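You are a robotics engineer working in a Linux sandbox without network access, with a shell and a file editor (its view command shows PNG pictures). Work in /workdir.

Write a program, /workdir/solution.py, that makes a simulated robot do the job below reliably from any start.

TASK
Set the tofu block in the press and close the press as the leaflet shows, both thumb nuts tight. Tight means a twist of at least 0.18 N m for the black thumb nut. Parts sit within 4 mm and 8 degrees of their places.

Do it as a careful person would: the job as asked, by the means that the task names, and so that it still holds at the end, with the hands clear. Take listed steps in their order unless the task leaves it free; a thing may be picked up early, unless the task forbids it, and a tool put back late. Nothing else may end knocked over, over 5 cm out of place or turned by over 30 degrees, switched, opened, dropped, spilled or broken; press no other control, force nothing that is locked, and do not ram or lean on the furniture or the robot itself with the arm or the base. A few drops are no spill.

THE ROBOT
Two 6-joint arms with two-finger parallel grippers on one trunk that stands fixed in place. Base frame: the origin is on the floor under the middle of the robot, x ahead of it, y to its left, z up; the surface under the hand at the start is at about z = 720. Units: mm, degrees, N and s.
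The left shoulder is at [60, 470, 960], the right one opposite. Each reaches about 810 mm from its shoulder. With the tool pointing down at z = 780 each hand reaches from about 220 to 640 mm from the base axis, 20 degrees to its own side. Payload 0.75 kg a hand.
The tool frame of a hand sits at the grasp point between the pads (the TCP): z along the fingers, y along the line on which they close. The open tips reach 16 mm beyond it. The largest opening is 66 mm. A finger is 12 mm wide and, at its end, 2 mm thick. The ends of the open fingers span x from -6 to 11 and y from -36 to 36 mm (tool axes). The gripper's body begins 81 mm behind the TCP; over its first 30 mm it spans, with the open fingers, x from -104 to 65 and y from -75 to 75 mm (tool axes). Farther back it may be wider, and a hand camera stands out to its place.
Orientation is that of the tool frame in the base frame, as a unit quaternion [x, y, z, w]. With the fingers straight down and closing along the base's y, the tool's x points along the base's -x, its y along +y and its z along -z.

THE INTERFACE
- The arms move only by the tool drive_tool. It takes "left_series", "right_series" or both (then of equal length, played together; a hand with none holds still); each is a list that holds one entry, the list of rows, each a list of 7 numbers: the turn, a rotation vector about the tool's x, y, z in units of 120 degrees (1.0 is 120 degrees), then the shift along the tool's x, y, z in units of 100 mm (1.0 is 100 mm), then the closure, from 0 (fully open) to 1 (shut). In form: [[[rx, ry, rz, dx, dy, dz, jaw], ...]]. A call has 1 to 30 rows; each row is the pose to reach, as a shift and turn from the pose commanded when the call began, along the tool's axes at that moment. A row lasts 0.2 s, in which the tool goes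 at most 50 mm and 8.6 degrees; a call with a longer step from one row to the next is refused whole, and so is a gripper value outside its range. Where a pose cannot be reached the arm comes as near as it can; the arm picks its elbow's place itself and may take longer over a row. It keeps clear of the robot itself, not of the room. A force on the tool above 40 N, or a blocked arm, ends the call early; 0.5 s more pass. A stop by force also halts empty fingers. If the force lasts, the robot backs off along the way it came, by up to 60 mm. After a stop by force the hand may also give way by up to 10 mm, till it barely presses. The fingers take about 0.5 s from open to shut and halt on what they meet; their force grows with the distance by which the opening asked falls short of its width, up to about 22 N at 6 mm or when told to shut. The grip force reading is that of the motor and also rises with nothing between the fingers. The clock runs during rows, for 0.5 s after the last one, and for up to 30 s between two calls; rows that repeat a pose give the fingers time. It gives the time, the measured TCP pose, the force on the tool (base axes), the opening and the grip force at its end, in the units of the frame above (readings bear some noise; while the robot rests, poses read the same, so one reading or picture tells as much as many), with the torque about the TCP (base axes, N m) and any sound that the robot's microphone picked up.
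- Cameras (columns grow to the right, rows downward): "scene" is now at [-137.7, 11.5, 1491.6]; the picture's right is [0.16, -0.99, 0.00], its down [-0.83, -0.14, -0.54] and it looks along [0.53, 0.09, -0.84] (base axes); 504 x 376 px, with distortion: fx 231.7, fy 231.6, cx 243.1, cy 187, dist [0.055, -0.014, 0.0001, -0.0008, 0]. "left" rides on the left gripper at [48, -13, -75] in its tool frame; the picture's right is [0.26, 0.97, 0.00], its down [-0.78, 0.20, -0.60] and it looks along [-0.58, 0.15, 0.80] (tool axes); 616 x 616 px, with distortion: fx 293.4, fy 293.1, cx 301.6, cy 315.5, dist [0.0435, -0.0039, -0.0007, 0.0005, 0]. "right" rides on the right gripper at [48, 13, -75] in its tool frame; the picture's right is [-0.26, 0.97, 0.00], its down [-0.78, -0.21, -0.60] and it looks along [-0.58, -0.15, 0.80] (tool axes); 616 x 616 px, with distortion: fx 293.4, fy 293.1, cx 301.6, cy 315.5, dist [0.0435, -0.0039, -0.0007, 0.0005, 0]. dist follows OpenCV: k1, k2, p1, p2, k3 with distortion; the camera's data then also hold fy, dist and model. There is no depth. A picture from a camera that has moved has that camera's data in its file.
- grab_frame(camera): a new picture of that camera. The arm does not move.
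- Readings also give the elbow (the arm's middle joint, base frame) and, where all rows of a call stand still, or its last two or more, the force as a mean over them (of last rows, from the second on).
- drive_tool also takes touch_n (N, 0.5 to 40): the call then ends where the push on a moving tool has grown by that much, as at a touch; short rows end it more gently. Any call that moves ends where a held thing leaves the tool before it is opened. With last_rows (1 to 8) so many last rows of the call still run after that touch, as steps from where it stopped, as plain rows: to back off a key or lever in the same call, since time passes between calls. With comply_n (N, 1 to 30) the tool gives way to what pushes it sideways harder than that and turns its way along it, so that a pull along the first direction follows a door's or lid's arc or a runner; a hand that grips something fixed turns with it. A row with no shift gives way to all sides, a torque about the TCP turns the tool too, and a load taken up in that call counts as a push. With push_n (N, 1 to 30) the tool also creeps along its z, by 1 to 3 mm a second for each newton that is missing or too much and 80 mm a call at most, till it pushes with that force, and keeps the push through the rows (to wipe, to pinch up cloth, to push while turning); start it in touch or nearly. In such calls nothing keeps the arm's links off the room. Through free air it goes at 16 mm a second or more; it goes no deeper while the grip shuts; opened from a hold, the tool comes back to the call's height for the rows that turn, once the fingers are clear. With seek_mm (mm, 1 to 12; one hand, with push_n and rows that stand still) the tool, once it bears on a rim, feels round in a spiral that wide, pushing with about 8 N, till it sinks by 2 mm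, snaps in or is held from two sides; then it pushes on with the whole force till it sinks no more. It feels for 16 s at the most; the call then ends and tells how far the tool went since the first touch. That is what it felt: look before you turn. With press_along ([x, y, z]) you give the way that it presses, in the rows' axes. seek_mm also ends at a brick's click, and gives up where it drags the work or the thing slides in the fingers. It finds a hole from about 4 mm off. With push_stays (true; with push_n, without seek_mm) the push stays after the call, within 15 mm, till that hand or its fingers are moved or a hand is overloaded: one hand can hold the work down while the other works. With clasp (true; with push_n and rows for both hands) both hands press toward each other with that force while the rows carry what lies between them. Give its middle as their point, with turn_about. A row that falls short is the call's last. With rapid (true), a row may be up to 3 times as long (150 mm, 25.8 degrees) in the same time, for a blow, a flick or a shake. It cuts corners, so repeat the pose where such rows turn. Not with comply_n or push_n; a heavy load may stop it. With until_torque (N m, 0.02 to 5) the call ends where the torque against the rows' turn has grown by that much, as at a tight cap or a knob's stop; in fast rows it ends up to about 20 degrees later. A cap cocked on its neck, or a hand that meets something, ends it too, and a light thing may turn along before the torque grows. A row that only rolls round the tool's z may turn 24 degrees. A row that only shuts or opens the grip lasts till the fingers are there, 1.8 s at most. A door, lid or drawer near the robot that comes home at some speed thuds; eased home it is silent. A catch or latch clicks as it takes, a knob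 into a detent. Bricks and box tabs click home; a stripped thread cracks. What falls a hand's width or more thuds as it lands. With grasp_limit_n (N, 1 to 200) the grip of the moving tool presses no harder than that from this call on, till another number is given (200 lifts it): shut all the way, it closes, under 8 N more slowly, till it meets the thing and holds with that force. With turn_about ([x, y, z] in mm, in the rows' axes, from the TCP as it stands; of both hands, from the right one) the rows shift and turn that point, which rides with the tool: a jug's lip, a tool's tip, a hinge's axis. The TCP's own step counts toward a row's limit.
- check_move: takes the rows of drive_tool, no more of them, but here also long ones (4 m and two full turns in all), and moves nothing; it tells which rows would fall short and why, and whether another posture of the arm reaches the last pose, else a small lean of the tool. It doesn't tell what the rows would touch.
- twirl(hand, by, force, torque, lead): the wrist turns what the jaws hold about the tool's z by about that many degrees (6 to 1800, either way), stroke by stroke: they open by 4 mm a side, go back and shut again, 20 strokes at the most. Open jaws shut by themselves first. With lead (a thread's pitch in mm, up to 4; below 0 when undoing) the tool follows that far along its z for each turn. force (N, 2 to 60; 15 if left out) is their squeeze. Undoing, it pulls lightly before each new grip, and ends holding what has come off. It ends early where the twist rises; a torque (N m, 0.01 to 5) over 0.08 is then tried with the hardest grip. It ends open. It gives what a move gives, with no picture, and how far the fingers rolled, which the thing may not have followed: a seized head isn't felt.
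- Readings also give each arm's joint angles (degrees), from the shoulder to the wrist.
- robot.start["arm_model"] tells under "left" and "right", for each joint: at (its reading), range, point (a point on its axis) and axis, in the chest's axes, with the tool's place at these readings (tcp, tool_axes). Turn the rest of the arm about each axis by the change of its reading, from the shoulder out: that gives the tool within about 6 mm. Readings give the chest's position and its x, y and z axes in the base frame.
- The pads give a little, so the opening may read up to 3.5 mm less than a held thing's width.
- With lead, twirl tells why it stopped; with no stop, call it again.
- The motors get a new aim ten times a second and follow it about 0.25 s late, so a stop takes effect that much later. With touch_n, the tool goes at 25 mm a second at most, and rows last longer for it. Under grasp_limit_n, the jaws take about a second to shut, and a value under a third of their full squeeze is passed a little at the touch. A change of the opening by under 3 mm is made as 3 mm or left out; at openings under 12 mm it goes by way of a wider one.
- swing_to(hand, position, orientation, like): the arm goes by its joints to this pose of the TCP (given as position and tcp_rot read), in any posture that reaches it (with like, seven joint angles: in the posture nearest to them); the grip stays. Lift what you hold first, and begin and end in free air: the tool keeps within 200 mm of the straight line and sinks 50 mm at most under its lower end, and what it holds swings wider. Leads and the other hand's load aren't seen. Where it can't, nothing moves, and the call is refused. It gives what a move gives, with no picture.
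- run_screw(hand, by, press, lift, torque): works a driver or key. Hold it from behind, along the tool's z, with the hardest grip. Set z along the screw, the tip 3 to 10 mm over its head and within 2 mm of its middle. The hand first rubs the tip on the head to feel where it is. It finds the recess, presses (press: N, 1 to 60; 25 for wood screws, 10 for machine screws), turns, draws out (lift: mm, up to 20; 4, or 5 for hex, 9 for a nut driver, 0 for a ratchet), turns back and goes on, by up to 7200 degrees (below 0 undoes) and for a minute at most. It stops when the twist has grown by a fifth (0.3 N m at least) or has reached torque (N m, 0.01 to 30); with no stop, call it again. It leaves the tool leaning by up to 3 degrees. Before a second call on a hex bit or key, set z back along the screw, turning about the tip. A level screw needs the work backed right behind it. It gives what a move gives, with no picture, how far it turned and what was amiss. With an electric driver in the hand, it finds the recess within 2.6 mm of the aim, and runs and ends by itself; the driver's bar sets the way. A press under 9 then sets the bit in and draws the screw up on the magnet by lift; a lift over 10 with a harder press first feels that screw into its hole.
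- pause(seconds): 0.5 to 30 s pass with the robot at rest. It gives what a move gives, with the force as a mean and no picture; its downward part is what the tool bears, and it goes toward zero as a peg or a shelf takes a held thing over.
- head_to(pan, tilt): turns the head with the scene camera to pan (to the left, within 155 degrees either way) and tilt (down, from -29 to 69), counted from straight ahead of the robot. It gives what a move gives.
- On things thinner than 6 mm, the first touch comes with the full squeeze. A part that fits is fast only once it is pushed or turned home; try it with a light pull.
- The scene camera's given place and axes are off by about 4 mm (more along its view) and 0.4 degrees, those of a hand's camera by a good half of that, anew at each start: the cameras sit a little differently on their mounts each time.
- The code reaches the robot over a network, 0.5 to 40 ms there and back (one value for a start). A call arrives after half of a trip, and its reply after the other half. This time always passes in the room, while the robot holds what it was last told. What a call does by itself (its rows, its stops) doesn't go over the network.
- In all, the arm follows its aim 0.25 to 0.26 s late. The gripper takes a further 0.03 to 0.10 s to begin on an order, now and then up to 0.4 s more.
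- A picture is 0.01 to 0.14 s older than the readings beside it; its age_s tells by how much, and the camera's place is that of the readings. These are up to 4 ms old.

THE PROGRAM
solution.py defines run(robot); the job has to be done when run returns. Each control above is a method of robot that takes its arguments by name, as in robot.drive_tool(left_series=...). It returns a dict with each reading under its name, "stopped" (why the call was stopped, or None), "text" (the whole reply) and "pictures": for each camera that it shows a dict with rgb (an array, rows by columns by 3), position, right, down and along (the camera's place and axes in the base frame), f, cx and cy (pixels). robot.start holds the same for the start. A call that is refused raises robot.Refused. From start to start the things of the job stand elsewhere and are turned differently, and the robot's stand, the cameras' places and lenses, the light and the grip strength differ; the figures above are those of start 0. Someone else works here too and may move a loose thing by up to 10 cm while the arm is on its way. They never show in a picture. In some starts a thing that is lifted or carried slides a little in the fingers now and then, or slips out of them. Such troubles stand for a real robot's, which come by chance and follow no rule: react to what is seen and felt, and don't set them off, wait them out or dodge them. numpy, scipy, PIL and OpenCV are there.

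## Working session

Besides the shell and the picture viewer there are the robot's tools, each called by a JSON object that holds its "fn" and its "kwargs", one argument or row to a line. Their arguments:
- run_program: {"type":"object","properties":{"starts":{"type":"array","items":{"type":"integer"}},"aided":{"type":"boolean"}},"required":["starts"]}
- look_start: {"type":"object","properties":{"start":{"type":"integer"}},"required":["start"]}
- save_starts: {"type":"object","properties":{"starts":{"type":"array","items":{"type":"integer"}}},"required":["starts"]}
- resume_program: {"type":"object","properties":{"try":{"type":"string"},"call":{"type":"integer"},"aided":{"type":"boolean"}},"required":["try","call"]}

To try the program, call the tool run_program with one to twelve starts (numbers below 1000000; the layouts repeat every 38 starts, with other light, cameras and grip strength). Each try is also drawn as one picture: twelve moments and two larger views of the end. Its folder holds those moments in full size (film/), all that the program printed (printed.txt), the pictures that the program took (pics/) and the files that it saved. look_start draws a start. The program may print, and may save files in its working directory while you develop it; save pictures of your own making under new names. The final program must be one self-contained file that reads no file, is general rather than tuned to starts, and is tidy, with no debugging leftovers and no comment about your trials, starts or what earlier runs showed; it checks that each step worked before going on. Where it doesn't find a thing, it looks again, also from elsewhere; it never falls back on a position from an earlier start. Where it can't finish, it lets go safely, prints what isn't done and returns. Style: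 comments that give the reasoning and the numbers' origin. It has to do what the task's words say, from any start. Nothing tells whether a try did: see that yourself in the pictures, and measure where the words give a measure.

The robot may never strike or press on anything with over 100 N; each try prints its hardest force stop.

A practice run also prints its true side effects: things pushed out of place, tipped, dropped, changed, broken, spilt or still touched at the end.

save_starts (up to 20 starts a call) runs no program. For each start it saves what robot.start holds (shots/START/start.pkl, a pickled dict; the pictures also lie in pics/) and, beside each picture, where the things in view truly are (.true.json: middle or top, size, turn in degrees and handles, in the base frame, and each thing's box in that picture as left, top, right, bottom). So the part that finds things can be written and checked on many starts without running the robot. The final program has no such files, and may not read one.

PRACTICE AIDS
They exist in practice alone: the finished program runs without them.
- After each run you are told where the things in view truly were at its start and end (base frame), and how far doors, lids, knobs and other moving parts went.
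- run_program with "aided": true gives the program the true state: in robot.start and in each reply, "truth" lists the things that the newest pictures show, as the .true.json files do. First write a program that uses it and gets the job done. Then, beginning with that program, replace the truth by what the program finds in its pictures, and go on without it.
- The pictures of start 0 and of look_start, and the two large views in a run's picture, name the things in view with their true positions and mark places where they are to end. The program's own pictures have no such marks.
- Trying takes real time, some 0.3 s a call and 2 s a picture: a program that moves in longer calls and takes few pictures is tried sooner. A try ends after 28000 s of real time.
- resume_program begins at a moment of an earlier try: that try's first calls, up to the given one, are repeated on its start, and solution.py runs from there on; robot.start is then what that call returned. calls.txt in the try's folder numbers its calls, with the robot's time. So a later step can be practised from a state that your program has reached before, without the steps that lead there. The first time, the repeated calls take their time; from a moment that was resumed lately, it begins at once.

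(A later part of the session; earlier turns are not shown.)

```bash
cd /workdir; cat src/e_world.py
```

```text
# ---------------------------------------------------------------- where things and hands truly are

TABLE, BOARD_TOP = 720.0, 729.0
RESTS = rests_shape()
# Shape, and the turn after which the thing looks the same (0: any).
KINDS = {'board': (board_shape, 360), 'base': (base_shape, 180), 'bar': (bar_shape, 180), 'basket': (basket_shape, 180),
         'tofu': (tofu_shape, 180), 'plate': (plate_shape, 180), 'nut': (nut_shape, 60), 'collar': (collar_shape, 0)}

# The other ways in which a thing can lie on a flat top, as a turn about one of its axes.
LIES = {'bar': [('x', 90)], 'tofu': [('x', 90)], 'collar': [('x', 90)], 'basket': [('x', 90), ('y', 90), ('x', 180)],
        'plate': [('x', 135), ('y', 133), ('x', 180)], 'nut': [('y', 58), ('y', 90), ('y', 180)]}

# An arm's errors and their standard deviations: the joints' zeros, the part of these that changes
# from pose to pose, the sag under the arm's weight, and the camera's seat on the hand.
ZERO, SLACK, SAG, SEAT = slice(0, 6), slice(6, 12), slice(12, 18), slice(18, 24)
ARM_DOUBT = np.array([1, 1.5, 1.5, 2.5, 2.5, 2.5] + [0.12, 0.15, 0.2, 0.2, 0.2, 0.2]
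                     + [0, 0.5, 0.5, 0.5, 0.5, 0] + [2.5, 2, 3, 0.25, 0.25, 0.25])

# How far a load may shift and turn about the fingertips (tool axes): as the fingers shut on it,
# from one picture to the next, and when it slides. The flat pads leave it free in their plane, and give a little.
SEIZED, CARRIED, SLID = [1.5, 2, 1.5, 1.5, 3, 4], [0.5, 0.1, 0.5, 0.15, 1, 0.15], [5, 0.7, 5, 3.5, 10, 1.5]
PROPPED = [6, 6, 6, 10, 10, 10]                             # the doubt about a thing that may lean on something
TIP = np.array([2.0, 0, 15.75])                             # the middle between the fingertips


class Thing:
    def __init__(self, kind, first):
        self.kind, self.slot = kind, slice(first, first + 6)
        self.shape, self.period = KINDS[kind][0](), KINDS[kind][1]
        self.T = None                                       # pose in the parent's frame, once it is found
        self.parent = None                                  # None for the room, an arm, or another thing
        self.seen, self.matched = False, 0.0                # in the newest picture, and the share of its edges that matched
        self.sure = False                                   # a hand camera has confirmed it
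        self.tumbled = False                                # it may lie anyhow, not only upright
        self.post = None                                    # once it is in the press: -1 or 1 on a post, else 0
        self.came_from = self.bound_for = None              # where it was last taken up, and where it was to go
        self.width = 0                                      # where it was last gripped
        self.twists = []                                    # what a nut has withstood, step by step (N m)

    def proof(self):
        """The share of its edges that must match: more at first sight than where it is known or was
        put. The tofu's bare outline all but fits the basket, too."""
        return 0.62 if self.sure or self.parent else 0.85 if self.kind == 'tofu' else 0.72

    def lying(self, R):
        """Its pose when turned by R, with its middle over the origin and its lowest point at height 0."""
        points = self.shape.cloud @ R.T
        return pose(-np.r_[(points.min(0) + points.max(0))[:2] / 2, points[:, 2].min()], R)


class World:
    """A Kalman filter over the arms' errors and the things' poses, fed by the hand cameras."""

    def __init__(self, robot):
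        self.robot = robot
        self.left, self.right = self.arms = [Arm(robot, 'left'), Arm(robot, 'right')]
        kinds = ['base', 'board', 'bar', 'plate', 'tofu', 'basket', 'nut', 'nut', 'collar', 'collar']
        self.things = [Thing(kind, 48 + 6 * n) for n, kind in enumerate(kinds)]
        self.base, self.board, self.bar, self.plate, self.tofu, self.basket = self.things[:6]
        self.nuts, self.collars = self.things[6:8], self.things[8:]
        self.x = np.zeros(48 + 6 * len(kinds))
        self.P = np.diag(np.r_[ARM_DOUBT, ARM_DOUBT, np.zeros(6 * len(kinds))] ** 2)
        for n, arm in enumerate(self.arms):
            data = robot.start['pictures'][arm.side]
            axes = Rotation.from_matrix(np.c_[data['right'], data['down'], data['along']]).as_matrix()
            arm.slot, arm.looked_from = slice(24 * n, 24 * n + 24), arm.q
            arm.seat = inv(forward(arm.side, arm.q)) @ pose(data['position'], axes)

    # -- poses

    def joint_error(self, arm, q, x=None):
        e = (self.x if x is None else x)[arm.slot]
        return e[ZERO] + e[SLACK] + e[SAG] * gravity(q)

    def tool(self, arm, x=None):
        return forward(arm.side, arm.q + self.joint_error(arm, arm.q, x))

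    def camera(self, arm, x=None):
        return self.tool(arm, x) @ from_six((self.x if x is None else x)[arm.slot][SEAT]) @ arm.seat

    def where(self, body, x=None):
        if body is None or isinstance(body, Arm):
            return np.eye(4) if body is None else self.tool(body, x)
        return self.where(body.parent, x) @ body.T @ from_six((self.x if x is None else x)[body.slot])

    def known(self):
        return [thing for thing in self.things if thing.T is not None]

    def put(self, thing, T, doubt, parent=None):
        """Start anew on a thing: it is at T in the room, give or take doubt, and moves with parent."""
        thing.parent, thing.T = parent, inv(self.where(parent)) @ T
        self.x[thing.slot], self.P[thing.slot], self.P[:, thing.slot] = 0, 0, 0
        self.loosen(thing, doubt)

    def loosen(self, thing, doubt):
        """Add to the doubt about a thing's shifts along and turns about the room's axes."""
        rate = np.kron(np.eye(2), self.where(thing)[:3, :3].T) * doubt
        self.P[thing.slot, thing.slot] += rate @ rate.T

    def slide(self, load, doubt):
        about = inv(load.T) @ pose(TIP)
        rate = slopes(lambda v: to_six(about @ from_six(v) @ inv(about)), np.zeros(6)) * doubt
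        self.P[load.slot, load.slot] += rate @ rate.T

    # -- the filter

    def linear(self, arm, body):
        """A body's pose in an arm's camera, how that changes with the filter's state, and its covariance."""
        T = inv(self.camera(arm)) @ self.where(body)
        used, link = set(range(arm.slot.start, arm.slot.stop)), body
        while link is not None:
            used |= set(range(link.slot.start, link.slot.stop))
            link = None if isinstance(link, Arm) else link.parent
        rate = np.zeros((6, len(self.x)))
        for k in used:
            x = self.x.copy()
            x[k] += 0.01
            rate[:, k] = to_six(inv(T) @ inv(self.camera(arm, x)) @ self.where(body, x)) / 0.01
        return T, rate, rate @ self.P @ rate.T + 1e-6 * np.eye(6)

    def measure(self, picture, arm, body, shape, start=None, least=0.62):
        """Fit a body in the picture. If its edges match, and the pose is a likely one, learn from it."""
        expected, rate, spread = self.linear(arm, body)
        result = picture.match(shape, expected, spread) if start is None else picture.fit(shape, expected, spread, start, (5, 4, 3, 2))
        if result is None:
            return False
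        T, information, matched = result
        change = to_six(inv(expected) @ T)
        if body in self.things:
            # A thing has much the same outline either way up. The tofu's edges are too faint for this test.
            if body.tumbled and body.parent not in self.arms and body is not self.tofu:
                matched -= max(0, picture.strays(shape, T) - 0.3)
            if body.tumbled and body.parent is None:
                matched -= 0.15 * max(0, self.sunk(body, self.camera(arm) @ T) - 3)
            body.matched = matched
        if matched < least or change @ np.linalg.solve(spread, change) > 40:
            return False
        before = self.x.copy()
        for again in range(3):
            self.x = before + self.P @ rate.T @ np.linalg.solve(spread, change + rate @ (self.x - before))
            if np.abs(change).max() < 1.5:
                break
            expected, rate, spread = self.linear(arm, body)
            change = to_six(inv(expected) @ T)
        gain = self.P @ rate.T
        self.P -= gain @ np.linalg.solve(np.eye(6) + information @ spread, information) @ gain.T
        self.P = (self.P + self.P.T) / 2
        for thing in self.known():
            thing.T = thing.T @ from_six(self.x[thing.slot])
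            self.x[thing.slot] = 0
        return True

    def calibrate(self, arm, data):
        """Find the camera's seat from the outline of the open fingers."""
        picture, fingers = Picture(data), fingers_shape(arm.opening)
        T = inv(self.camera(arm)) @ self.tool(arm)
        _, start = picture.scan(fingers, T, grid(span(7, 0.7), span(6, 0.7), span(9, 1), [0], [0], [0]), 2)
        return self.measure(picture, arm, arm, fingers, start, 0.8)

    def stage(self, picture, arm, thing, riders=True):
        """Tell the picture what may hide the thing, with or without what rides on it."""
        view = inv(self.camera(arm))
        picture.blocks = [(picture.fingers, view @ self.tool(arm))] + [
            (other.shape, view @ self.where(other)) for other in self.known()
            if (other.sure or other.parent) and other not in (thing, self.board) and (riders or other.parent is not thing)]

    def forget(self, arm):
        """Between pictures the arm's slack changes as far as the arm has moved. All else is let
        drift a little, so that the filter gets over a wrong match."""
        keep = 0.9 * np.exp(-np.abs(arm.q - arm.looked_from).max() / 25)
        arm.looked_from, (zero, slack) = arm.q, (np.arange(len(self.x))[arm.slot][part] for part in (ZERO, SLACK))
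        self.x[slack] *= keep
        self.P[slack] *= keep
        self.P[:, slack] *= keep
        self.P[slack, slack] += (1 - keep ** 2) * ARM_DOUBT[SLACK] ** 2
        self.P[zero, zero] += 0.02 ** 2
        for thing in self.things:
            thing.seen, thing.matched = False, 0.0
            if thing.parent is arm:
                self.slide(thing, CARRIED)
            elif thing.T is not None:
                self.loosen(thing, [0.1, 0.1, 0, 0, 0, 0.03])

    def shifted(self, picture, arm, thing):
        """Does the load or the base match clearly better if it is taken to have slid?"""
        kept = self.P.copy()
        if thing.parent is arm:
            self.slide(thing, SLID)
        else:
            self.loosen(thing, [3, 3, 0, 0, 0, 2])
        if self.measure(picture, arm, thing, thing.shape, least=max(0.62, thing.matched + 0.08)):
            return True
        self.P = kept
        return False

    def observe(self, arm, data):
        """Take in a picture: follow up all known things in it."""
        self.forget(arm)
        picture = Picture(data)
        picture.fingers = fingers_shape(arm.opening)
        for good in (0.85, 0):                              # the plain matches first: they steady the doubtful ones
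            for thing in self.known():
                if not thing.seen and self.large(picture, thing, inv(self.camera(arm)) @ self.where(thing)):
                    self.stage(picture, arm, thing)
                    watched = thing.parent is arm or (thing is self.base and thing.sure and thing.matched)
                    thing.seen = bool(not good and watched and self.shifted(picture, arm, thing)) or self.measure(
                        picture, arm, thing, thing.shape, least=max(good, thing.proof()))
                    thing.sure |= thing.seen
        return picture

    # -- finding things

    def findable(self, thing):
        """The base stands out most; it leads to the board, and that to all else."""
        return thing is self.base or (self.base if thing is self.board else self.board).T is not None

    def resting(self, thing, place, yaw):
        """The poses in which a thing may lie about a place, each with its doubt."""
        x, y = place[:2]
        if thing is self.board:
            return [(flat(x, y, TABLE, yaw), [4, 4, 0.1, 0.02, 0.02, 1])]
        if thing is self.base:
            return [(flat(x, y, BOARD_TOP, yaw), [8, 8, 0.1, 0.03, 0.03, 8])]
        if thing is self.bar:                               # on its rests, or beside them
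            return [(flat(x, y, BOARD_TOP + 9, yaw), [8, 8, 3, 0.5, 0.5, 8])]
        in_base = self.within(self.base, place) if thing.tumbled else -np.inf
        floor = [(flat(x, y, BOARD_TOP + FLOOR + 1, yaw), [8, 8, 0.5, 0.3, 0.3, 8])] if in_base > 4 else []
        if in_base > 12:
            return floor
        outward = -unit(slopes(lambda p: self.within(self.board, p[None]), place)[0])
        over = -self.within(self.board, place)
        radius = np.max(apply(flat(0, 0, 0, yaw), thing.shape.cloud[thing.shape.cloud[:, 2] < 3]) @ outward)
        found = [(flat(x, y, z, yaw), [8, 8, 0.3, 0.2, 0.2, 8])
                 for z, fits in ((BOARD_TOP, over < 8), (TABLE, over > radius - 8)) if fits]
        if -8 < over < radius + 8:                          # tipped over the board's edge, with its rim on the table
            sine = (BOARD_TOP - TABLE) / (radius + np.clip(over, 3, radius))
            tipped = from_six(np.r_[x, y, TABLE + radius * sine, np.cross([0, 0, 1], outward) * np.degrees(np.arcsin(sine))])
            found.append((tipped @ flat(0, 0, 0, yaw), [8, 8, 3, 6, 6, 8]))
        return found + floor

    def within(self, thing, points):
        """How far points lie within the outline of the board or the base."""
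        return np.min(thing.shape.high[:2] - np.abs(apply(inv(self.where(thing)), points)[..., :2]), axis=-1)

    def room(self, thing, T):
        """Room between a thing at T and the nearest other one."""
        others = [(other.shape, self.where(other)) for other in self.known() if other.sure and other not in (thing, self.board)]
        return min(gap(thing.shape, T, *other) for other in others + [(RESTS, self.where(self.board))])

    def sunk(self, thing, T):
        """How deep a thing at T would be in another one, or in what it lies on."""
        points = apply(T, thing.shape.cloud)
        ground = np.select([self.within(under, points) > 3 for under in (self.base, self.board)], [BOARD_TOP + FLOOR, BOARD_TOP], TABLE)
        return max(np.max(ground - points[:, 2]), -1.5 * self.room(thing, T))

    def blobs(self, picture, view, thing):
        """Places where a patch of the thing's size and colour stands out, each with how plainly."""
        core = thing.shape.high[1]
        radius = np.linalg.norm(thing.shape.high[:2]) if thing.period > 60 else core
        cell = 4.0 if radius > 90 else 2.5
        xs, ys = 430 + span(270, cell), span(300 if thing is self.base else 560, cell)
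        points = level(grid(xs, ys), BOARD_TOP + min(thing.shape.high[2] / 2, 20))
        seen = apply(view, points)
        pixels = picture.project(seen)
        valid = picture.inside(pixels)
        valid[valid] = picture.hidden(unit(seen[valid])) > np.linalg.norm(seen[valid], axis=1) + (-20 if thing.tumbled else 25)
        valid = cv2.erode(valid.reshape(len(xs), -1).astype(np.float32), np.ones((5, 5)))
        colour = cv2.remap(picture.feature(thing.shape.tone), pixels.reshape(len(xs), -1, 2).astype(np.float32), None, cv2.INTER_LINEAR)

        # Keep only what is narrower than the thing, with board and table each on its own level.
        square, parts = np.ones((2 * int((1.3 * core + 8) / cell) + 1,) * 2), [valid > 0]
        if self.board.T is not None:
            eye = inv(view)[:3, 3]
            inside = self.within(self.board, eye + (points - eye) * (BOARD_TOP - eye[2]) / (points[0, 2] - eye[2])).reshape(valid.shape)
            parts = [(valid > 0) & (inside > 0), (valid > 0) & (inside <= 0)]
        ground = [cv2.dilate(cv2.erode(np.where(part, cv2.GaussianBlur(colour, (0, 0), 1), 9), square), square) for part in parts]
        x, y = np.meshgrid(span(1.2 * radius + 14, cell), span(1.2 * radius + 14, cell))
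        r = np.hypot(x, y)

        def contrast(values, core, inner, outer):
            """How far a patch stands out from each side of a ring; a strip does so from two only."""
            def mean(where):
                kernel = where.astype(np.float32) / where.sum()
                share = cv2.filter2D(valid, -1, kernel, borderType=cv2.BORDER_CONSTANT)
                return cv2.filter2D(values * valid, -1, kernel, borderType=cv2.BORDER_CONSTANT) / (share + 1e-3), share

            middle, share = mean(r <= core)
            sides = [mean((r > inner) & (r < outer) & (a > 2 * np.abs(b))) for a, b in ((x, y), (-x, y), (y, x), (-y, x))]
            return np.maximum(middle - np.max([value * (part > 0.2) for value, part in sides], axis=0), 0) * share * (share > 0.45)

        score = contrast(np.select(parts, [np.maximum(colour - g, 0) for g in ground]), core, 1.1 * radius + 4, 1.2 * radius + 14)
        if thing.kind == 'collar':                          # on a light top, its dark hole shows best
            score += 0.5 * contrast(cv2.dilate(colour, np.ones((7, 7))) - colour, 3.6, 6, 11)
        if self.board.T is not None:                        # the leaflet and other tables lie beyond these bounds
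            own = apply(inv(self.where(self.board)), points)
            score *= np.all(np.abs(own[:, :2]) < [460, 190], axis=1).reshape(score.shape)
        peaks = (score == cv2.dilate(score, np.ones((13, 13)))) & (score > 0.015)
        return sorted(zip(score[peaks], points[peaks.ravel()]), key=lambda pair: -pair[0])[:6 if thing.tumbled and thing.period < 180 else 4]

    def candidates(self, picture, view, thing):
        """Score, pose and doubt of each place at which the picture seems to show a thing, the best first."""
        if thing is self.board:                             # the press stands on it, both along the table
            places, reach, size = [(1, self.where(self.base)[:3, 3])], 150, 150
            yaws = np.arange(-96, -83, 1)
        elif thing is self.base and thing.T is not None:    # it has been moved; its ends must not be mixed up
            places, reach, size = [(1, self.where(thing)[:3, 3])], 125, 230
            yaws = yaw_of(self.where(thing)) + span(60, 4)
        else:
            size = 2 * np.linalg.norm(thing.shape.high[:2])
            places, reach = self.blobs(picture, view, thing), 0.25 * size + 2
            yaws = np.arange(0, thing.period or 1, 5 if thing.period > 60 else 10)
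        lies = [(np.eye(4), yaws)]
        if thing.tumbled:
            lies += [(thing.lying(turn(*lie)), yaws if lie[1] == 180 else range(0, 360, 10)) for lie in LIES[thing.kind]]
            reach += 5
        found = []
        for plain, place in places:
            pixel = np.linalg.norm(apply(view, place)) / picture.focal[0]
            blur = max(0.8, 0.02 * size / pixel)
            shifts = span(reach, 1.2 * blur * pixel)
            moves = grid(shifts, shifts, [0], [0], [0], [0])
            for n, (lie, headings) in enumerate(lies):
                moves_along = moves @ np.kron(np.eye(2), lie[:3, :3])
                scans = [(*picture.scan(thing.shape, view @ T @ lie, moves_along, blur, plain=0.5 * thing.tumbled), doubt)
                         for yaw in headings for T, doubt in self.resting(thing, place, yaw)]
                score, T, doubt = max(scans, key=lambda scan: scan[0])
                if T is not None:
                    doubts = [np.maximum(doubt, [0, 0, 1, 2, 2, 0]) if n else doubt]
                    if thing.tumbled and (n and thing.period or self.room(thing, inv(view) @ T) < 12):
                        doubts.append(PROPPED)
                    found += [(score * plain / (plain + 0.3), inv(view) @ T, doubt) for doubt in doubts]
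        return sorted(found, key=lambda candidate: -candidate[0])

    def overview(self, data):
        """Find what is missing in a picture of the head camera. That is too coarse for a fit, and
        its errors of place and axes shift all that it finds alike."""
        picture = Picture(data)
        view = inv(pose(data['position'], np.c_[data['right'], data['down'], data['along']]))
        common = np.zeros((len(self.x), 2))
        for thing in self.things:
            if thing.T is None and self.findable(thing):
                picture.blocks = [(other.shape, view @ self.where(other)) for other in self.known() if other is not self.board]
                for score, T, doubt in self.candidates(picture, view, thing):
                    # Both may look white, but the tofu's top is even, and the basket's is not.
                    rival = self.basket if picture.mottle(view @ T, 40) < 0.16 else self.tofu
                    if score > 0.07 and thing is not rival and not self.clashes(thing, T):
                        self.put(thing, T, [4, 4, *doubt[2:]])
                        common[thing.slot.start:thing.slot.start + 3] = T[:2, :3].T * [8, 6]
                        break
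        self.P += common @ common.T

    def find(self, picture, arm, thing):
        """Search a hand camera's picture for a thing that isn't known, or isn't where it was. One
        that may lie anyhow half matches in several ways, so there the best match counts."""
        view, kept = inv(self.camera(arm)), (thing.T, thing.parent, thing.sure, thing.matched, self.P.copy())

        def guesses():
            if thing.post:                                  # on its post's axis, or else only nudged
                yield self.where(thing), [0.2, 0.2, 3, 0.3, 0.3, 20], thing.parent
            elif thing.T is not None:
                upright = thing.parent is None and tilt_of(self.where(thing)) < 2
                yield self.where(thing), [5, 5, 0.3, 0.2, 0.2, 6] if upright else [5, 5, 3, 4, 4, 6], thing.parent
            self.stage(picture, arm, thing, riders=False)
            found = [(T, doubt) for score, T, doubt in self.candidates(picture, view, thing) if score > 0.05
                     and self.in_view(picture, thing, view @ T) > 0.6 and not any(other.sure for other in self.clashes(thing, T))]
            yield from [(inv(view) @ picture.climb(thing.shape, view @ T, doubt), [3] * 6, None) if doubt is PROPPED
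                        else (T, doubt, None) for T, doubt in found[:16 if thing.period < 180 else 10]]

        def attempt(guess, least):
            """Whether a guess holds, and its merit. One that isn't upright has to match better. A collar
            that is free to tilt gains most, as that hides its foot, which seldom shows."""
            self.put(thing, *guess)
            self.stage(picture, arm, thing)
            handicap = 0.05 * (thing.tumbled and guess[1][3] > 1)
            thing.sure, thing.matched = False, 0.0
            found, matched = self.measure(picture, arm, thing, thing.shape, least=max(least, thing.proof()) + handicap), thing.matched
            if not found:
                thing.T, thing.parent, thing.sure, thing.matched, self.P = *kept[:4], kept[4].copy()
            return found, matched - handicap - 0.2 * (thing.kind == 'collar' and guess[1][3] > 2)

        for guess in sorted(guesses(), key=lambda guess: attempt(guess, np.inf)[1])[-1:] if thing.tumbled else guesses():
            if attempt(guess, max(0.72, kept[3] + 0.05) if thing.seen else 0.72)[0]:
                thing.seen = thing.sure = True
                thing.post = thing.post if thing.parent else None
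                for other in self.clashes(thing, self.where(thing)):
                    other.T = other.T if other.sure or other.parent or other is self.base else None
                return True
        return False

    def review(self, picture, arm):
        """Search the picture for all loose things that are missing, or not where or as it should show them."""
        for thing in self.things:
            if thing.parent in self.arms or (thing.sure and thing.post is not None) or not self.findable(thing):
                continue
            self.stage(picture, arm, thing, riders=False)
            T = None if thing.T is None or thing is self.board else inv(self.camera(arm)) @ self.where(thing)
            due = T is not None and self.in_view(picture, thing, T) > 0.8
            if thing.seen:
                if thing.tumbled and due and thing.matched < 0.8:
                    self.find(picture, arm, thing)
            elif (due or not thing.sure) and not self.find(picture, arm, thing) and due and np.linalg.norm(T[:3, 3]) < 320:
                thing.T, thing.sure = thing.T if thing.sure or thing.parent or thing is self.base else None, False

    def large(self, picture, thing, T):
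        """Does the thing, at the pose T in the camera, show large enough to be told?"""
        return thing.shape.high[1] * picture.focal[0] / np.linalg.norm(T[:3, 3]) > 7.5

    def in_view(self, picture, thing, T):
        """Share of a thing's top, at the pose T in the camera, that the picture would show."""
        shape = thing.shape
        points = apply(T, level(grid(*np.linspace(shape.low, shape.high, 7).T[:2]), min(shape.high[2], 30)))
        return self.large(picture, thing, T) * np.mean(picture.inside(picture.project(points))
                                                       & (picture.hidden(unit(points)) > np.linalg.norm(points, axis=1)))

    def clashes(self, thing, T):
        """The known things in whose middle the thing would be at T."""
        def within(other):
            own = apply(inv(self.where(other)), T[:3, 3])
            return np.all(np.abs(own[:2]) < other.shape.high[:2] + 6) and -12 < own[2] < other.shape.high[2] - 3

        return [other for other in self.known() if self.board not in (thing, other) and thing not in (other, other.parent)
                and not (thing.tumbled and other is self.base) and within(other)]
```

```bash
cd /workdir; cat src/f_plan.py
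```

```text
# ---------------------------------------------------------------- how to hold things, and where

REACH = 592                                                 # of the wrist; it leaves the elbow 25 degrees of bend

# The robot keeps its hands off its own body, which ends at this x below this z. Beside the fingers,
# the ends of their rail, the camera and the motor get there first. All as check_move tells it.
DECK_X, DECK_Z = 180, 842
OUTERMOST = np.r_[grid([-18, 6], [-76, 76], [-88, -130]), grid([64], [-13, 13], [-78]), grid([-111], [-12, 12], [-109, -150])]

WIDTH = {'base': 6, 'basket': 3, 'tofu': 56, 'plate': 16, 'bar': 30, 'collar': 24, 'nut': 31}       # between the pads

# Where a thing that has tumbled can be pinched: a point, the axis along which the fingers close, the width there.
X, Y, Z = np.eye(3)
PINCHES = {'nut': [((0, 0, 13), turn('z', a) @ X, 35 if a % 60 else 31) for a in range(0, 180, 30)],
           'collar': [((0, 0, 5), turn('z', a) @ X, 24) for a in range(0, 180, 15)] + [(p, Z, 10) for p in level(circle(6, n=6), 5)],
           'bar': [((0, 0, 6), Y, 30), ((0, 0, 6), Z, 12)],
           'tofu': [((0, 0, 18), Y, 56), ((0, 0, 18), Z, 36)],
           'plate': [((0, 0, 17), Y, 16), ((0, 0, 3), Y, 58)] + [(p, Z, 6) for p in grid([-38, 0, 38], [-20, 20], [3])],
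           'basket': [(p, X, 3) for p in grid([-51.5, 51.5], [-18, 0, 18], [36])] + [(p, Y, 3) for p in grid([-28, 28], [-31.5, 31.5], [36])]
           + [(p, Z, 46) for p in grid([-34, 34], [-26, 26], [23])]}

# Height of each part's underside in the closed press: floor 7, basket's bottom 4, tofu 36,
# plate with rib 28, bar 12, collar 10. Then the height at which it first meets what guides it.
SEATS = {'basket': (7, 15), 'tofu': (11, 53), 'plate': (47, 53), 'bar': (75, POST_TOP), 'collar': (87, POST_TOP), 'nut': (97, POST_TOP)}

Route = namedtuple('Route', 'cost arm grip width opening end')


def opening_for(width):
    return min(width + 20, 66)


@cache
def grips(kind):
    """Tool poses in a thing's frame, each with its cost, the cheapest first. The fingers may lean
    about the line on which they close, since the pads stay flat, best so that the camera comes to
    look from above. Leaning across that line is a last resort."""
    leans, slants = (0, 6, -6, 12, -12, 18, -18, 24, -24, 30, -30), (0, 6, -6)
    if kind == 'base':                                      # by the middle of a long rim, leaning clear of the posts
        spots = [((x, 56 * k, 9), a, k * (1 if a else -1) * slant, abs(x) / 3 + slant)
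                 for x in (0, 12, -12) for k in (1, -1) for a in (0, 180) for slant in (12, 18, 24, 30)]
        leans, slants = (0, 6, -6), (0,)
    elif kind == 'basket':                                  # by a long wall, with most of it before the camera
        spots = [((32 * k, 31.5 * j, 27), 90 - 90 * k, 0, 0) for k in (1, -1) for j in (1, -1)]
    elif kind == 'bar':
        spots = [((x, 0, z), a, 0, abs(x) / 2.5 + 2 * z + 4) for x in (0, 12, -12, 24, -24) for z in (-2, 4) for a in (0, 180)]
    elif kind in ('tofu', 'plate'):                         # the tofu's fingers come to stand in the basket's slots
        spots = [((0, 0, 15 if kind == 'tofu' else 10), a, 0, 0) for a in (0, 180)]
    else:                                                   # a nut where it is narrowest to the touch
        spots = [((0, 0, 6 if kind == 'nut' else 3.5), a, 0, 0) for a in range(0, 360, 60 if kind == 'nut' else 15)]
        slants = (0,)
    tip = TIP * [0, 1, 1] if kind == 'nut' else TIP         # a nut has to lie on the wrist's axis
    found = [(cost + abs(lean) + 0.35 * lean + 5 * abs(more),
              pose(point, turn('z', azimuth) @ turn('x', slant + more) @ turn('y', -lean) @ DOWN) @ pose(-tip))
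             for point, azimuth, slant, cost in spots for lean in leans for more in slants]
    return sorted(found, key=lambda pair: pair[0])


def pinches(kind, T):
    """Tool poses in the frame of a thing that lies at T, each with a cost and the width: from above,
    leaning as far as a hand can over a top."""
    for point, axis, width in PINCHES[kind]:
        for y in (axis, -axis) * bool(abs(T[2, :3] @ axis) < 0.75):
            x = unit(np.cross(T[2, :3], y))
            for lean, depth, aside in grid(span(48, 6), (7, 2), (0, 3, -3)):
                G = pose(point, np.c_[x, y, np.cross(x, y)] @ turn('y', -lean)) @ pose(aside * X + depth * Z - TIP)
                yield 0.1 * lean + 7 - depth + 4 * abs(aside), G, width


def alike(thing, T):
    """The poses in which a thing looks as it does at T."""
    return [T @ flat(0, 0, 0, yaw) for yaw in range(0, 360, 15 if thing.period < 180 else 180)]


class Planner(World):
    """Chooses the arm, the grip and the places for each move."""

    failures = ()                                           # arm and tool pose at each end of the moves that went wrong

    def seat(self, thing, post=0):
        """Where a part belongs, with the base, and the basket within its play, where they are now."""
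        T = self.where(self.base)
        if thing in (self.tofu, self.plate) and self.basket.parent is self.base:
            T = T @ flat(*np.clip(self.basket.T[:2, 3], -1.1, 1.1), 0, np.clip(wrap(yaw_of(self.basket.T), 180), -1.5, 1.5))
        return T @ pose((post * POST_X, 0, SEATS[thing.kind][0]))

    def loose(self):
        return [thing for thing in self.known() if thing.parent is None and thing not in (self.base, self.board)]

    def obstacles(self, but):
        return [(thing.shape, self.where(thing) if thing.post is None else self.seat(thing, thing.post))
                for thing in self.known() if thing is not but and thing is not self.board]

    def strain(self, arm, T, opening, obstacles, brush=0):
        """Cost of having the open hand at T: for a stretched arm, a wrist near its stops, little
        room, and for having failed there before. The hand may brush things by that many mm."""
        long, q = stretch(arm.side, T), backward(arm.side, T)
        if not 230 < long < REACH + 4 or abs(q[5]) > 158 or not 18 < q[4] < 120 or abs(q[3]) > 75:
            return np.inf
        hand, board = hand_shape(opening), self.where(self.board)
        points = apply(inv(board) @ T, hand.cloud)
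        under = np.where(np.all(np.abs(points[:, :2]) < [342, 167], axis=1), BOARD_TOP - TABLE, 0)
        if np.any(points[:, 2] < under + np.where(hand.cloud[:, 2] < -35, 5, 0.4)):
            return np.inf
        room = min(gap(hand, T, *other) for other in obstacles + [(RESTS, board)]) + brush
        room = min(room, np.min(205 + 0.25 * points[:, 2] - points[:, 1]))      # the leaflet leans back behind the board
        if T[0, 3] < 380:                                   # the robot goes by its readings, also on the way in
            outline = np.r_[OUTERMOST, hand.cloud[hand.cloud[:, 2] > -61]]
            x, _, z = apply(forward(arm.side, q - self.joint_error(arm, q)), np.r_[outline, outline - [0, 0, 80]]).T
            room = min(room, np.min(x + 3 * np.maximum(z - DECK_Z, 0)) - DECK_X)
        if room < 1:
            return np.inf
        failed = sum(side == arm.side and np.all(np.abs(to_six(inv(T) @ U)) < [25, 25, 25, 9, 9, 9]) for side, U in self.failures)
        return (3 * max(0, 10 - room) + 15 * max(0, 2.5 - room) + max(0, long - 575) / 3 + 5 * max(0, long - REACH)
                + max(0, abs(q[5]) - 100) / 10 + 5 * failed)

    def route(self, thing, start, goal, upright=False, obstacles=None):
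        """The best arm, grip and goal pose to take a thing from start to goal, with the cost; or None."""
        obstacles, best = self.obstacles(thing) if obstacles is None else obstacles, None
        goals, width = [goal] if thing is self.base else alike(thing, goal), WIDTH[thing.kind]

        def strain(arm, T, G):                              # a hand that holds the base must clear what stands on it
            riding = [(part.shape, T @ part.T) for part in self.known() if part.parent is thing]
            return self.strain(arm, T @ G, opening_for(width), obstacles + riding + [(thing.shape, T)] * (thing is self.base))

        for arm in self.arms:
            if max(np.linalg.norm(T[:2, 3] - SHOULDER[arm.side][:2]) for T in (start, goal)) > 780:
                continue
            for cost, G in grips(thing.kind):
                if best and cost >= best.cost or upright and cost > 0:
                    break
                ends = sorted((end for end in goals if stretch(arm.side, end @ G) < REACH + 4),
                              key=lambda end: abs(backward(arm.side, end @ G)[5]))
                cost += strain(arm, start, G) if ends else np.inf
                for end in ends[:12:1 + len(ends) // 8]:
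                    if cost >= (best.cost if best else np.inf):
                        break
                    total = cost + strain(arm, end, G)
                    if total < (best.cost if best else np.inf):
                        best = Route(total, arm, G, width, opening_for(width), end)
        return best

    def spaces(self, margin, taken):
        """Places on the board that keep a margin from its edge, and the room between each and some shapes."""
        places = apply(self.where(self.board), level(grid(span(340 - margin, 12), span(165 - margin, 12)), 9))
        beyond = [np.abs(apply(inv(T), places) - (s.low + s.high) / 2) - (s.high - s.low) / 2 for s, T in taken]
        return places, np.linalg.norm(np.maximum(beyond, 0)[..., :2], axis=2).min(0)

    def stopover(self, thing, goal, reserved=()):
        """A route to another, free place from which the goal (if any) can be reached in one go.
        The reserved shapes are kept clear, too."""
        board, start = self.where(self.board), self.where(thing)
        if not self.route(thing, start, start):
            return None
        narrow = thing.shape.high[1]
        radius = np.linalg.norm(thing.shape.high[:2]) if thing.period > 60 else narrow
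        taken = self.obstacles(thing) + list(reserved) + [(RESTS, board)]
        places, room = self.spaces(min(radius, narrow + 20) + 6, taken)

        def beyond(points, arm):
            return np.maximum(np.linalg.norm(points[..., :2] - SHOULDER[arm.side][:2], axis=-1) - 565, 0)

        far = np.linalg.norm(places - start[:3, 3], axis=1)
        cost = np.min([beyond(places, arm) + beyond(start[:3, 3], arm) for arm in self.arms], axis=0)
        if goal is not None:
            cost += 2 * np.min([beyond(places, arm) + beyond(goal[:3, 3], arm) for arm in self.arms], axis=0)
        cost += 2 * np.maximum(radius + 35 - room, 0) + 0.03 * far + np.where((room > narrow + 8) & (far > 30), 0, np.inf)
        if goal is not None and thing.period < 180 and self.bar.post is not None and thing.parent is None:
            places = np.r_[places, apply(self.seat(self.bar), [(x, 0, 12) for x in (0, 22, -22)])]
            cost = np.r_[cost, [30, 31, 31]]                # both arms reach the middle of the fitted bar
        best = None
        for tried in range(30):
            k = cost.argmin()
            if cost[k] == np.inf or best and tried > 4:
                break
            cost[np.linalg.norm(places - places[k], axis=1) < 20] = np.inf
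            for yaw in (0,) if thing.period < 180 else range(0, 180, 30):
                T = flat(*places[k], yaw_of(start) + yaw)
                if thing.period > 60 and min(gap(thing.shape, T, *other) for other in taken) < 10:
                    continue
                there = self.route(thing, start, T)
                onward = there and (goal is None or self.route(thing, there.end, goal, thing.kind == 'nut', taken[:-1]))
                if onward:
                    there = there._replace(cost=there.cost + (0 if goal is None else onward.cost))
                    best = there if not best or there.cost < best.cost else best
        return best

    def righting(self, thing):
        """A route that takes a tumbled thing to a roomy place and as near to upright as one grip can.
        The hand leans one way to take it and the other way to set it down: a quarter turn at best."""
        start, obstacles, best = self.where(thing), self.obstacles(thing), None
        taken = obstacles + [(RESTS, self.where(self.board))]
        places, room = self.spaces(50, taken)
        options = []
        for cost, G, width in pinches(thing.kind, start):
            level_pose = turn('x', 180 * (len(LIES[thing.kind]) == 1 and G[2, 2] > 0))      # some have no wrong side up
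            way = level_pose @ G[:3, 2]
            options.append((cost, np.degrees(np.arccos(-way[2])), unit(np.cross(Z, way)), level_pose, G, width))
        for arm in self.arms:
            comfort = (2 * np.maximum(110 - room, 0) + np.maximum(np.linalg.norm(places - SHOULDER[arm.side], axis=1) - 520, 0)
                       + np.maximum(340 - places[:, 0], 0) + 0.05 * np.linalg.norm(places - start[:3, 3], axis=1))
            place = places[comfort.argmin()]
            for cost, angle, axis, level_pose, G, width in sorted(options, key=lambda option: option[0] + 2 * max(option[1] - 46, 0)):
                cost += 0.1 * comfort.min()
                if best and cost + 2 * max(angle - 46, 0) >= best.cost:
                    break
                # In a tight spot the fingers open less, and the arm is soft enough to let them brush past.
                least, opening = min((self.strain(arm, start @ G, opening, obstacles + [(thing.shape, start)], brush) + 10 * brush, opening)
                                     for opening, brush in ((opening_for(width), 0), (min(width + 9, 66), 3)))
                cost += least
                for left, yaw in grid(np.unique(np.maximum(angle - np.array([46, 38, 25]), 0)), range(0, 360, 30)):
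                    if cost + 2 * left >= (best.cost if best else np.inf):
                        break
                    end = flat(*place, yaw) @ thing.lying(from_six(np.r_[0, 0, 0, axis * left])[:3, :3] @ level_pose)
                    total = cost + 2 * left + self.strain(arm, end @ G, opening_for(width), obstacles)
                    if total < (best.cost if best else np.inf) and min(gap(thing.shape, end, *other) for other in taken) > 10:
                        best = Route(total, arm, G, width, opening, end)
        return best

    def workable(self, T, reach):
        """With the base at T, can upright hands set the tofu and turn both nuts, and can the bar get there?"""
        def within(arm, point):
            return stretch(arm.side, downward(apply(T, point), 0)) < reach

        def far(arm, U):
            return np.linalg.norm(U[:2, 3] - SHOULDER[arm.side][:2])

        return (all(any(within(arm, (x, 0, POST_TOP + 25)) for arm in self.arms) for x in (POST_X, -POST_X))
                and (self.tofu.post is not None or any(within(arm, (0, 0, 45)) and far(arm, self.where(self.tofu)) < 690 for arm in self.arms))
                and (self.bar.post is not None or any(max(far(arm, T), far(arm, self.where(self.bar))) < reach + 90 for arm in self.arms)))

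    def work_place(self):
        """The nearest workable place for the base, as a route, with the loose things that are in the way of it
        and the shapes that the base and the hand take on that way."""
        board, start = self.where(self.board), self.where(self.base)
        fixed = [(RESTS, board)] + [(self.bar.shape, self.where(self.bar))] * (self.bar.parent is None)
        loose = [thing for thing in self.loose() if thing is not self.bar]
        yaw = yaw_of(start) + wrap(yaw_of(board) - yaw_of(start), 180)
        goals = [flat(*place, yaw) for place in apply(board, level(grid(span(235, 8), span(104, 8)), 9))]
        goals = sorted((T for T in goals if self.workable(T, REACH - 9)), key=lambda T: np.linalg.norm(T[:3, 3] - start[:3, 3]))
        best = None
        for goal in goals[:60]:
            way = [flat(*(start[:3, 3] + f * (goal[:3, 3] - start[:3, 3])), yaw_of(start) + f * (yaw - yaw_of(start))) for f in (0.33, 0.67, 1)]
            if min(gap(self.base.shape, T, *other) for T in way for other in fixed) < 10:
                continue
            route = self.route(self.base, start, goal, obstacles=fixed[1:])
            if route:
                swept = [(self.base.shape, T) for T in way] + [(hand_shape(route.opening), T @ route.grip) for T in [start] + way]
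                blocking = [thing for thing in loose if min(gap(thing.shape, self.where(thing), *s) for s in swept) < 9]
                cost = route.cost / 2 + np.linalg.norm(goal[:3, 3] - start[:3, 3]) + 60 * (len(blocking) + (self.tofu in blocking))
                if not best or cost < best[0]:
                    best = (cost, route, blocking, swept)
        return best and best[1:]
```

```bash
cd /workdir; cat src/g_move.py
```

```text
# ---------------------------------------------------------------- moving hands and things

SAFE = 900.0                                                # height of the TCP at which a load clears the posts


def raised(T, height):
    return pose((0, 0, height)) @ T


def parked(side):
    """Beside the board, out of the head camera's and the other hand's way."""
    return downward((300, 430 if side == 'left' else -430, 1000), 0)


class Hands(Planner):
    """Moves that go by what the cameras have shown."""

    def load(self, arm):
        return next((thing for thing in self.known() if thing.parent is arm), None)

    def jostle(self):
        """A touch may have shifted the press, and its parts within their play."""
        for thing in self.known():
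            if thing is self.base:
                self.loosen(thing, [0.5, 0.5, 0, 0, 0, 0.2])
            elif thing.parent is self.base:
                self.loosen(thing, [0.4, 0.4, 0.3, 0.3, 0.3, 0.3])

    def look(self, arm):
        data = self.robot.grab_frame(camera=arm.side)['pictures'][arm.side]
        squashed = self.tofu.parent is arm and self.tofu.width == 56
        self.tofu.shape = tofu_shape(min(56, arm.opening + 1) if squashed else 56)
        self.review(self.observe(arm, data), arm)

    def joints(self, arm, T, roll=0.0):
        """The readings at which the tool truly is at T."""
        true = backward(arm.side, within_reach(arm.side, T, 599), roll)
        return true - self.joint_error(arm, true - self.joint_error(arm, true))

    def go(self, arm, *poses, step=35.0):
        """Straight from pose to pose."""
        path = [arm.q]
        for T in poses:
            path += arm.line(path[-1], self.joints(arm, T), step)
        arm.follow(path[1:])

    def clear(self, arm, start, goal):
        """Does a hand with its load pass all things on the way between two poses? It strays by up to 7 mm."""
        load = self.load(arm)
        path = arm.line(self.joints(arm, start), self.joints(arm, goal), 15)
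        return all(gap(shape, forward(arm.side, q + self.joint_error(arm, q)) @ T, *other) > 14 for q in path
                   for shape, T in ((load.shape, load.T), (hand_shape(round(arm.opening)), np.eye(4)))
                   for other in self.obstacles(load) + [(RESTS, self.where(self.board))])

    def travel(self, arm, T):
        """Up, over all things and down to T; the other hand makes way first. A load is carried
        no higher than it must be, so that it would not fall far."""
        other = self.arms[arm is self.left]
        if np.linalg.norm(self.tool(other)[:3, 3] - parked(other.side)[:3, 3]) > 60:
            self.park(other)
        now = self.tool(arm)
        if np.linalg.norm(now[:2, 3] - T[:2, 3]) < 15 and np.linalg.norm(rotvec(inv(now) @ T)) < 12:
            return self.go(arm, T)
        for height in [*np.arange(min(now[2, 3], T[2, 3]), SAFE, 20)] * bool(self.load(arm)) + [SAFE]:
            over = [raised(U, max(0, height - U[2, 3])) for U in (now, T)]
            if height == SAFE or self.clear(arm, *over):
                return self.go(arm, *over, T, step=25 if self.load(arm) else 40)

    def park(self, arm):
        now = self.tool(arm)
        self.go(arm, raised(now, max(0, SAFE + 30 - now[2, 3])), parked(arm.side), step=42)

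    def sink(self, arm, goal, way=(0, 0, -1), step=3.5):
        """Come in slowly along a line through the goal: such a move ends within about 0.5 mm of the
        line, which no small correction would. Returns the fingertips' miss: beside the line, and short."""
        def miss():
            off = apply(goal, TIP) - apply(self.tool(arm), TIP)
            return np.linalg.norm(np.cross(off, way)), off @ way

        self.go(arm, pose(-np.array(way) * max(miss()[1] - 2, 7)) @ goal, goal, step=step)
        if miss()[1] > 2 and arm.push < 3.5:                # short, though nothing holds it up
            self.go(arm, pose(np.array(way) * miss()[1] / 2) @ goal, step=step)
        print('   sink', np.round(miss(), 2), arm.push)
        return miss()

    def holds(self, arm, thing):
        """Do the fingers stand and press as they should on that thing? The pads give by up to 3.5 mm."""
        least = max(thing.width - (13 if thing is self.tofu else 4), 1)
        return not arm.lost and least < arm.opening < least + 10 and arm.squeeze > 2.5

    def pick(self, thing, route):
        """Take a thing as a route has it. Tofu slides below 4 N and keeps a dent from 7 N on; under a
        limit of 7.7 the fingers shut slowly and come to press with about 5.5 N, once it has had time
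        to give. The base is pinched aslant, so a hard grip would tip it."""
        _, arm, G, width, opening, _ = route
        planned, points = self.where(thing) @ G, apply(inv(G), thing.shape.cloud)
        depth = TIP[2] - points[np.all(np.abs(points[:, :2]) < [15, opening / 2 + 15], axis=1), 2].min()
        for move, height in ((self.travel, depth + 70), (partial(self.go, step=12), depth + 10)):
            move(arm, self.where(thing) @ G @ pose((0, 0, -height)))
            self.look(arm)
            change = to_six(inv(planned) @ self.where(thing) @ G) if thing.seen else None
            if change is None or np.linalg.norm(change[:3]) > 12 or np.linalg.norm(change[3:]) > 8:
                raise Setback('the %s is not as it was' % thing.kind)
            if abs(arm.opening - opening) > 3:
                arm.grip(opening)
        goal = self.where(thing) @ G
        for _ in range(2):
            beside, short = self.sink(arm, goal, goal[:3, 2], 5)
            if beside < 2 and short < 3.5:
                break
        if short > 4.5:
            raise Setback('the fingers do not get round the %s' % thing.kind)
        thing.came_from = thing.bound_for = self.where(thing)
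        arm.lost, thing.width = False, width
        self.put(thing, thing.came_from, [0.1] * 6, arm)
        self.slide(thing, SEIZED)
        arm.grip(0, *{'tofu': (7.7, 8), 'base': (6,)}.get(thing.kind, ()))
        print('   gripped', arm.opening, arm.squeeze)
        if not self.holds(arm, thing):
            raise Setback('the fingers have missed the %s' % thing.kind)

    def above(self, thing, goal):
        """How far the highest corner of a thing's underside is over its goal."""
        corners = level(rectangle(*thing.shape.high[:2] * (1 if thing.period > 60 else 0.5)), 0)
        return apply(inv(goal) @ self.where(thing), corners)[:, 2].max()

    def watch(self, arm, thing, support):
        """Look at the load and at what it is to be set on."""
        for _ in range(2):
            self.look(arm)
            if thing.seen and (support is self.board or support.seen):
                return
        missed = support if thing.seen else thing
        missed.sure = False
        raise Setback('the %s is not where it was' % missed.kind)

    def hover(self, arm, thing, support, spot, height):
        """Bring the load to a height plumb over a spot, which is a pose in the support's frame."""
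        for _ in range(2):
            self.go(arm, raised(self.where(support) @ spot, height) @ inv(thing.T), step=8)
            self.watch(arm, thing, support)
            if np.linalg.norm(self.offset(thing, support, spot)[:2]) < 3:
                break

    def offset(self, thing, support, spot):
        return (inv(self.where(support) @ spot) @ self.where(thing))[:3, 3]

    def lower(self, arm, thing, support, spot, height):
        self.sink(arm, raised(self.where(support) @ spot, height) @ inv(thing.T))
        self.jostle()
        self.watch(arm, thing, support)
        return self.above(thing, self.where(support) @ spot)

    def bring(self, arm, thing, support, spot, height):
        """Lift the load and carry it to a height over a spot."""
        thing.bound_for = self.where(support) @ spot
        self.go(arm, raised(self.tool(arm), 30), step=8)
        self.look(arm)
        self.travel(arm, raised(self.where(support) @ spot, height) @ inv(thing.T))
        self.watch(arm, thing, support)

    def place(self, arm, thing, support, spot, entry=0):
        """Set the load on a spot; entry is the height over it at which it has to find its way in.
        The arm is soft, so it presses with a few newtons only where the load catches on an edge.
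        Pictures tell least about the place along the press, so further tries are spread that way."""
        self.bring(arm, thing, support, spot, entry + 30)
        way = 0
        for shift in (0, 0.7, -1.5, 1.5, -3, 3):
            aim = pose((way * shift, 0, 0)) @ spot
            self.hover(arm, thing, support, aim, entry + 9)
            if entry > 10 and self.lower(arm, thing, support, aim, entry - 9) > entry - 2.5:
                continue
            if self.lower(arm, thing, support, aim, -1.5) < (3.5 if 0 < entry < 10 else 5):
                thing.tumbled = False
                return self.release(arm, thing, thing.bound_for[2, 3])
            way = way or -np.sign(self.offset(thing, support, pose(spot[:3, 3]))[0])
        raise Setback('the %s does not go home' % thing.kind)

    def drag(self, arm, thing, support, spot):
        """Slide the load to a spot without lifting it. Its friction bends the arm by a centimetre or
        so, which the aim has to make up for."""
        goal, beyond = self.where(support) @ spot, np.array([0, 0, -1.0])
        for _ in range(4):
            self.go(arm, pose(beyond) @ goal @ inv(thing.T), step=6)
            miss = (goal - self.where(thing))[:3, 3] * [1, 1, 0]
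            if np.linalg.norm(miss) < 3.5:
                break
            beyond += miss * min(1, 8 / np.linalg.norm(miss))
        arm.follow([arm.q])
        self.release(arm, thing, BOARD_TOP)
        if np.linalg.norm((self.where(thing) - thing.came_from)[:2, 3]) < 3:
            raise Setback('the %s does not slide' % thing.kind)

    def tip(self, arm, thing, support, spot):
        """Set the load down as it is turned at the spot, and let it topple the rest of the way."""
        thing.bound_for, thing.tumbled = self.where(support) @ spot, True
        if self.over_base(thing):                           # over the rim, then out from under the bar
            self.go(arm, raised(self.tool(arm), 12), raised(self.tool(arm), 12) @ pose((0, 0, -50)), step=6)
        self.go(arm, raised(self.tool(arm), 30), step=8)
        self.look(arm)
        self.travel(arm, raised(thing.bound_for, 30) @ inv(thing.T))
        self.look(arm)
        self.sink(arm, thing.bound_for @ inv(thing.T))
        self.release(arm, thing, BOARD_TOP)

    def over_base(self, thing):
        return thing is not self.base and self.within(self.base, self.where(thing)[:3, 3]) > 0

    def release(self, arm, thing, height):
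        """Let go of the load, which comes to lie about that high, then back off and look at it."""
        T = self.where(thing)
        if not self.over_base(thing):
            self.put(thing, *min(self.resting(thing, T[:3, 3], yaw_of(T)), key=lambda rest: abs(rest[0][2, 3] - height)))
        else:
            self.put(thing, flat(*T[:2, 3], height, yaw_of(T)), [1.2, 1.2, 0.6, 0.5, 0.5, 1.2], self.base)
        thing.sure = False
        arm.grip(max(opening_for(thing.width), min(arm.opening + 10, 66)))
        self.go(arm, self.tool(arm) @ pose((0, 0, -60)), step=15)
        arm.grip(66)
        self.look(arm)

    def put_back(self, arm, thing):
        """Get rid of a load after a setback: where it came from, unless it is no longer held."""
        thing.tumbled = thing is not self.base
        if not self.holds(arm, thing):
            below = [T[2, 3] for T in (thing.came_from, thing.bound_for) if np.linalg.norm((T - self.where(thing))[:2, 3]) < 8]
            return self.release(arm, thing, min(below, default=BOARD_TOP + FLOOR * self.over_base(thing)))
        if thing is not self.base and np.linalg.norm(self.where(thing)[:3, 3] - thing.came_from[:3, 3]) > 3:
            self.travel(arm, raised(thing.came_from, 40) @ inv(thing.T))
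            self.sink(arm, thing.came_from @ inv(thing.T), step=5)
        self.release(arm, thing, thing.came_from[2, 3])

    def peer(self, point, yaw=0):
        """Look at a point on the board from near by, with the nearer hand turned that far from its arm."""
        arm = min(self.arms, key=lambda arm: np.linalg.norm(point[:2] - SHOULDER[arm.side][:2]))
        outward = unit(point[:2] - SHOULDER[arm.side][:2])
        yaw += np.degrees(np.arctan2(outward[1], outward[0]))
        for lean in range(0, 46, 5):
            T = downward((*point[:2], BOARD_TOP), yaw, lean * outward) @ pose((0, 0, -185))
            T = raised(T, max(0, SAFE - T[2, 3]))
            if stretch(arm.side, T) < REACH:
                break
        self.travel(arm, T)
        self.look(arm)
```

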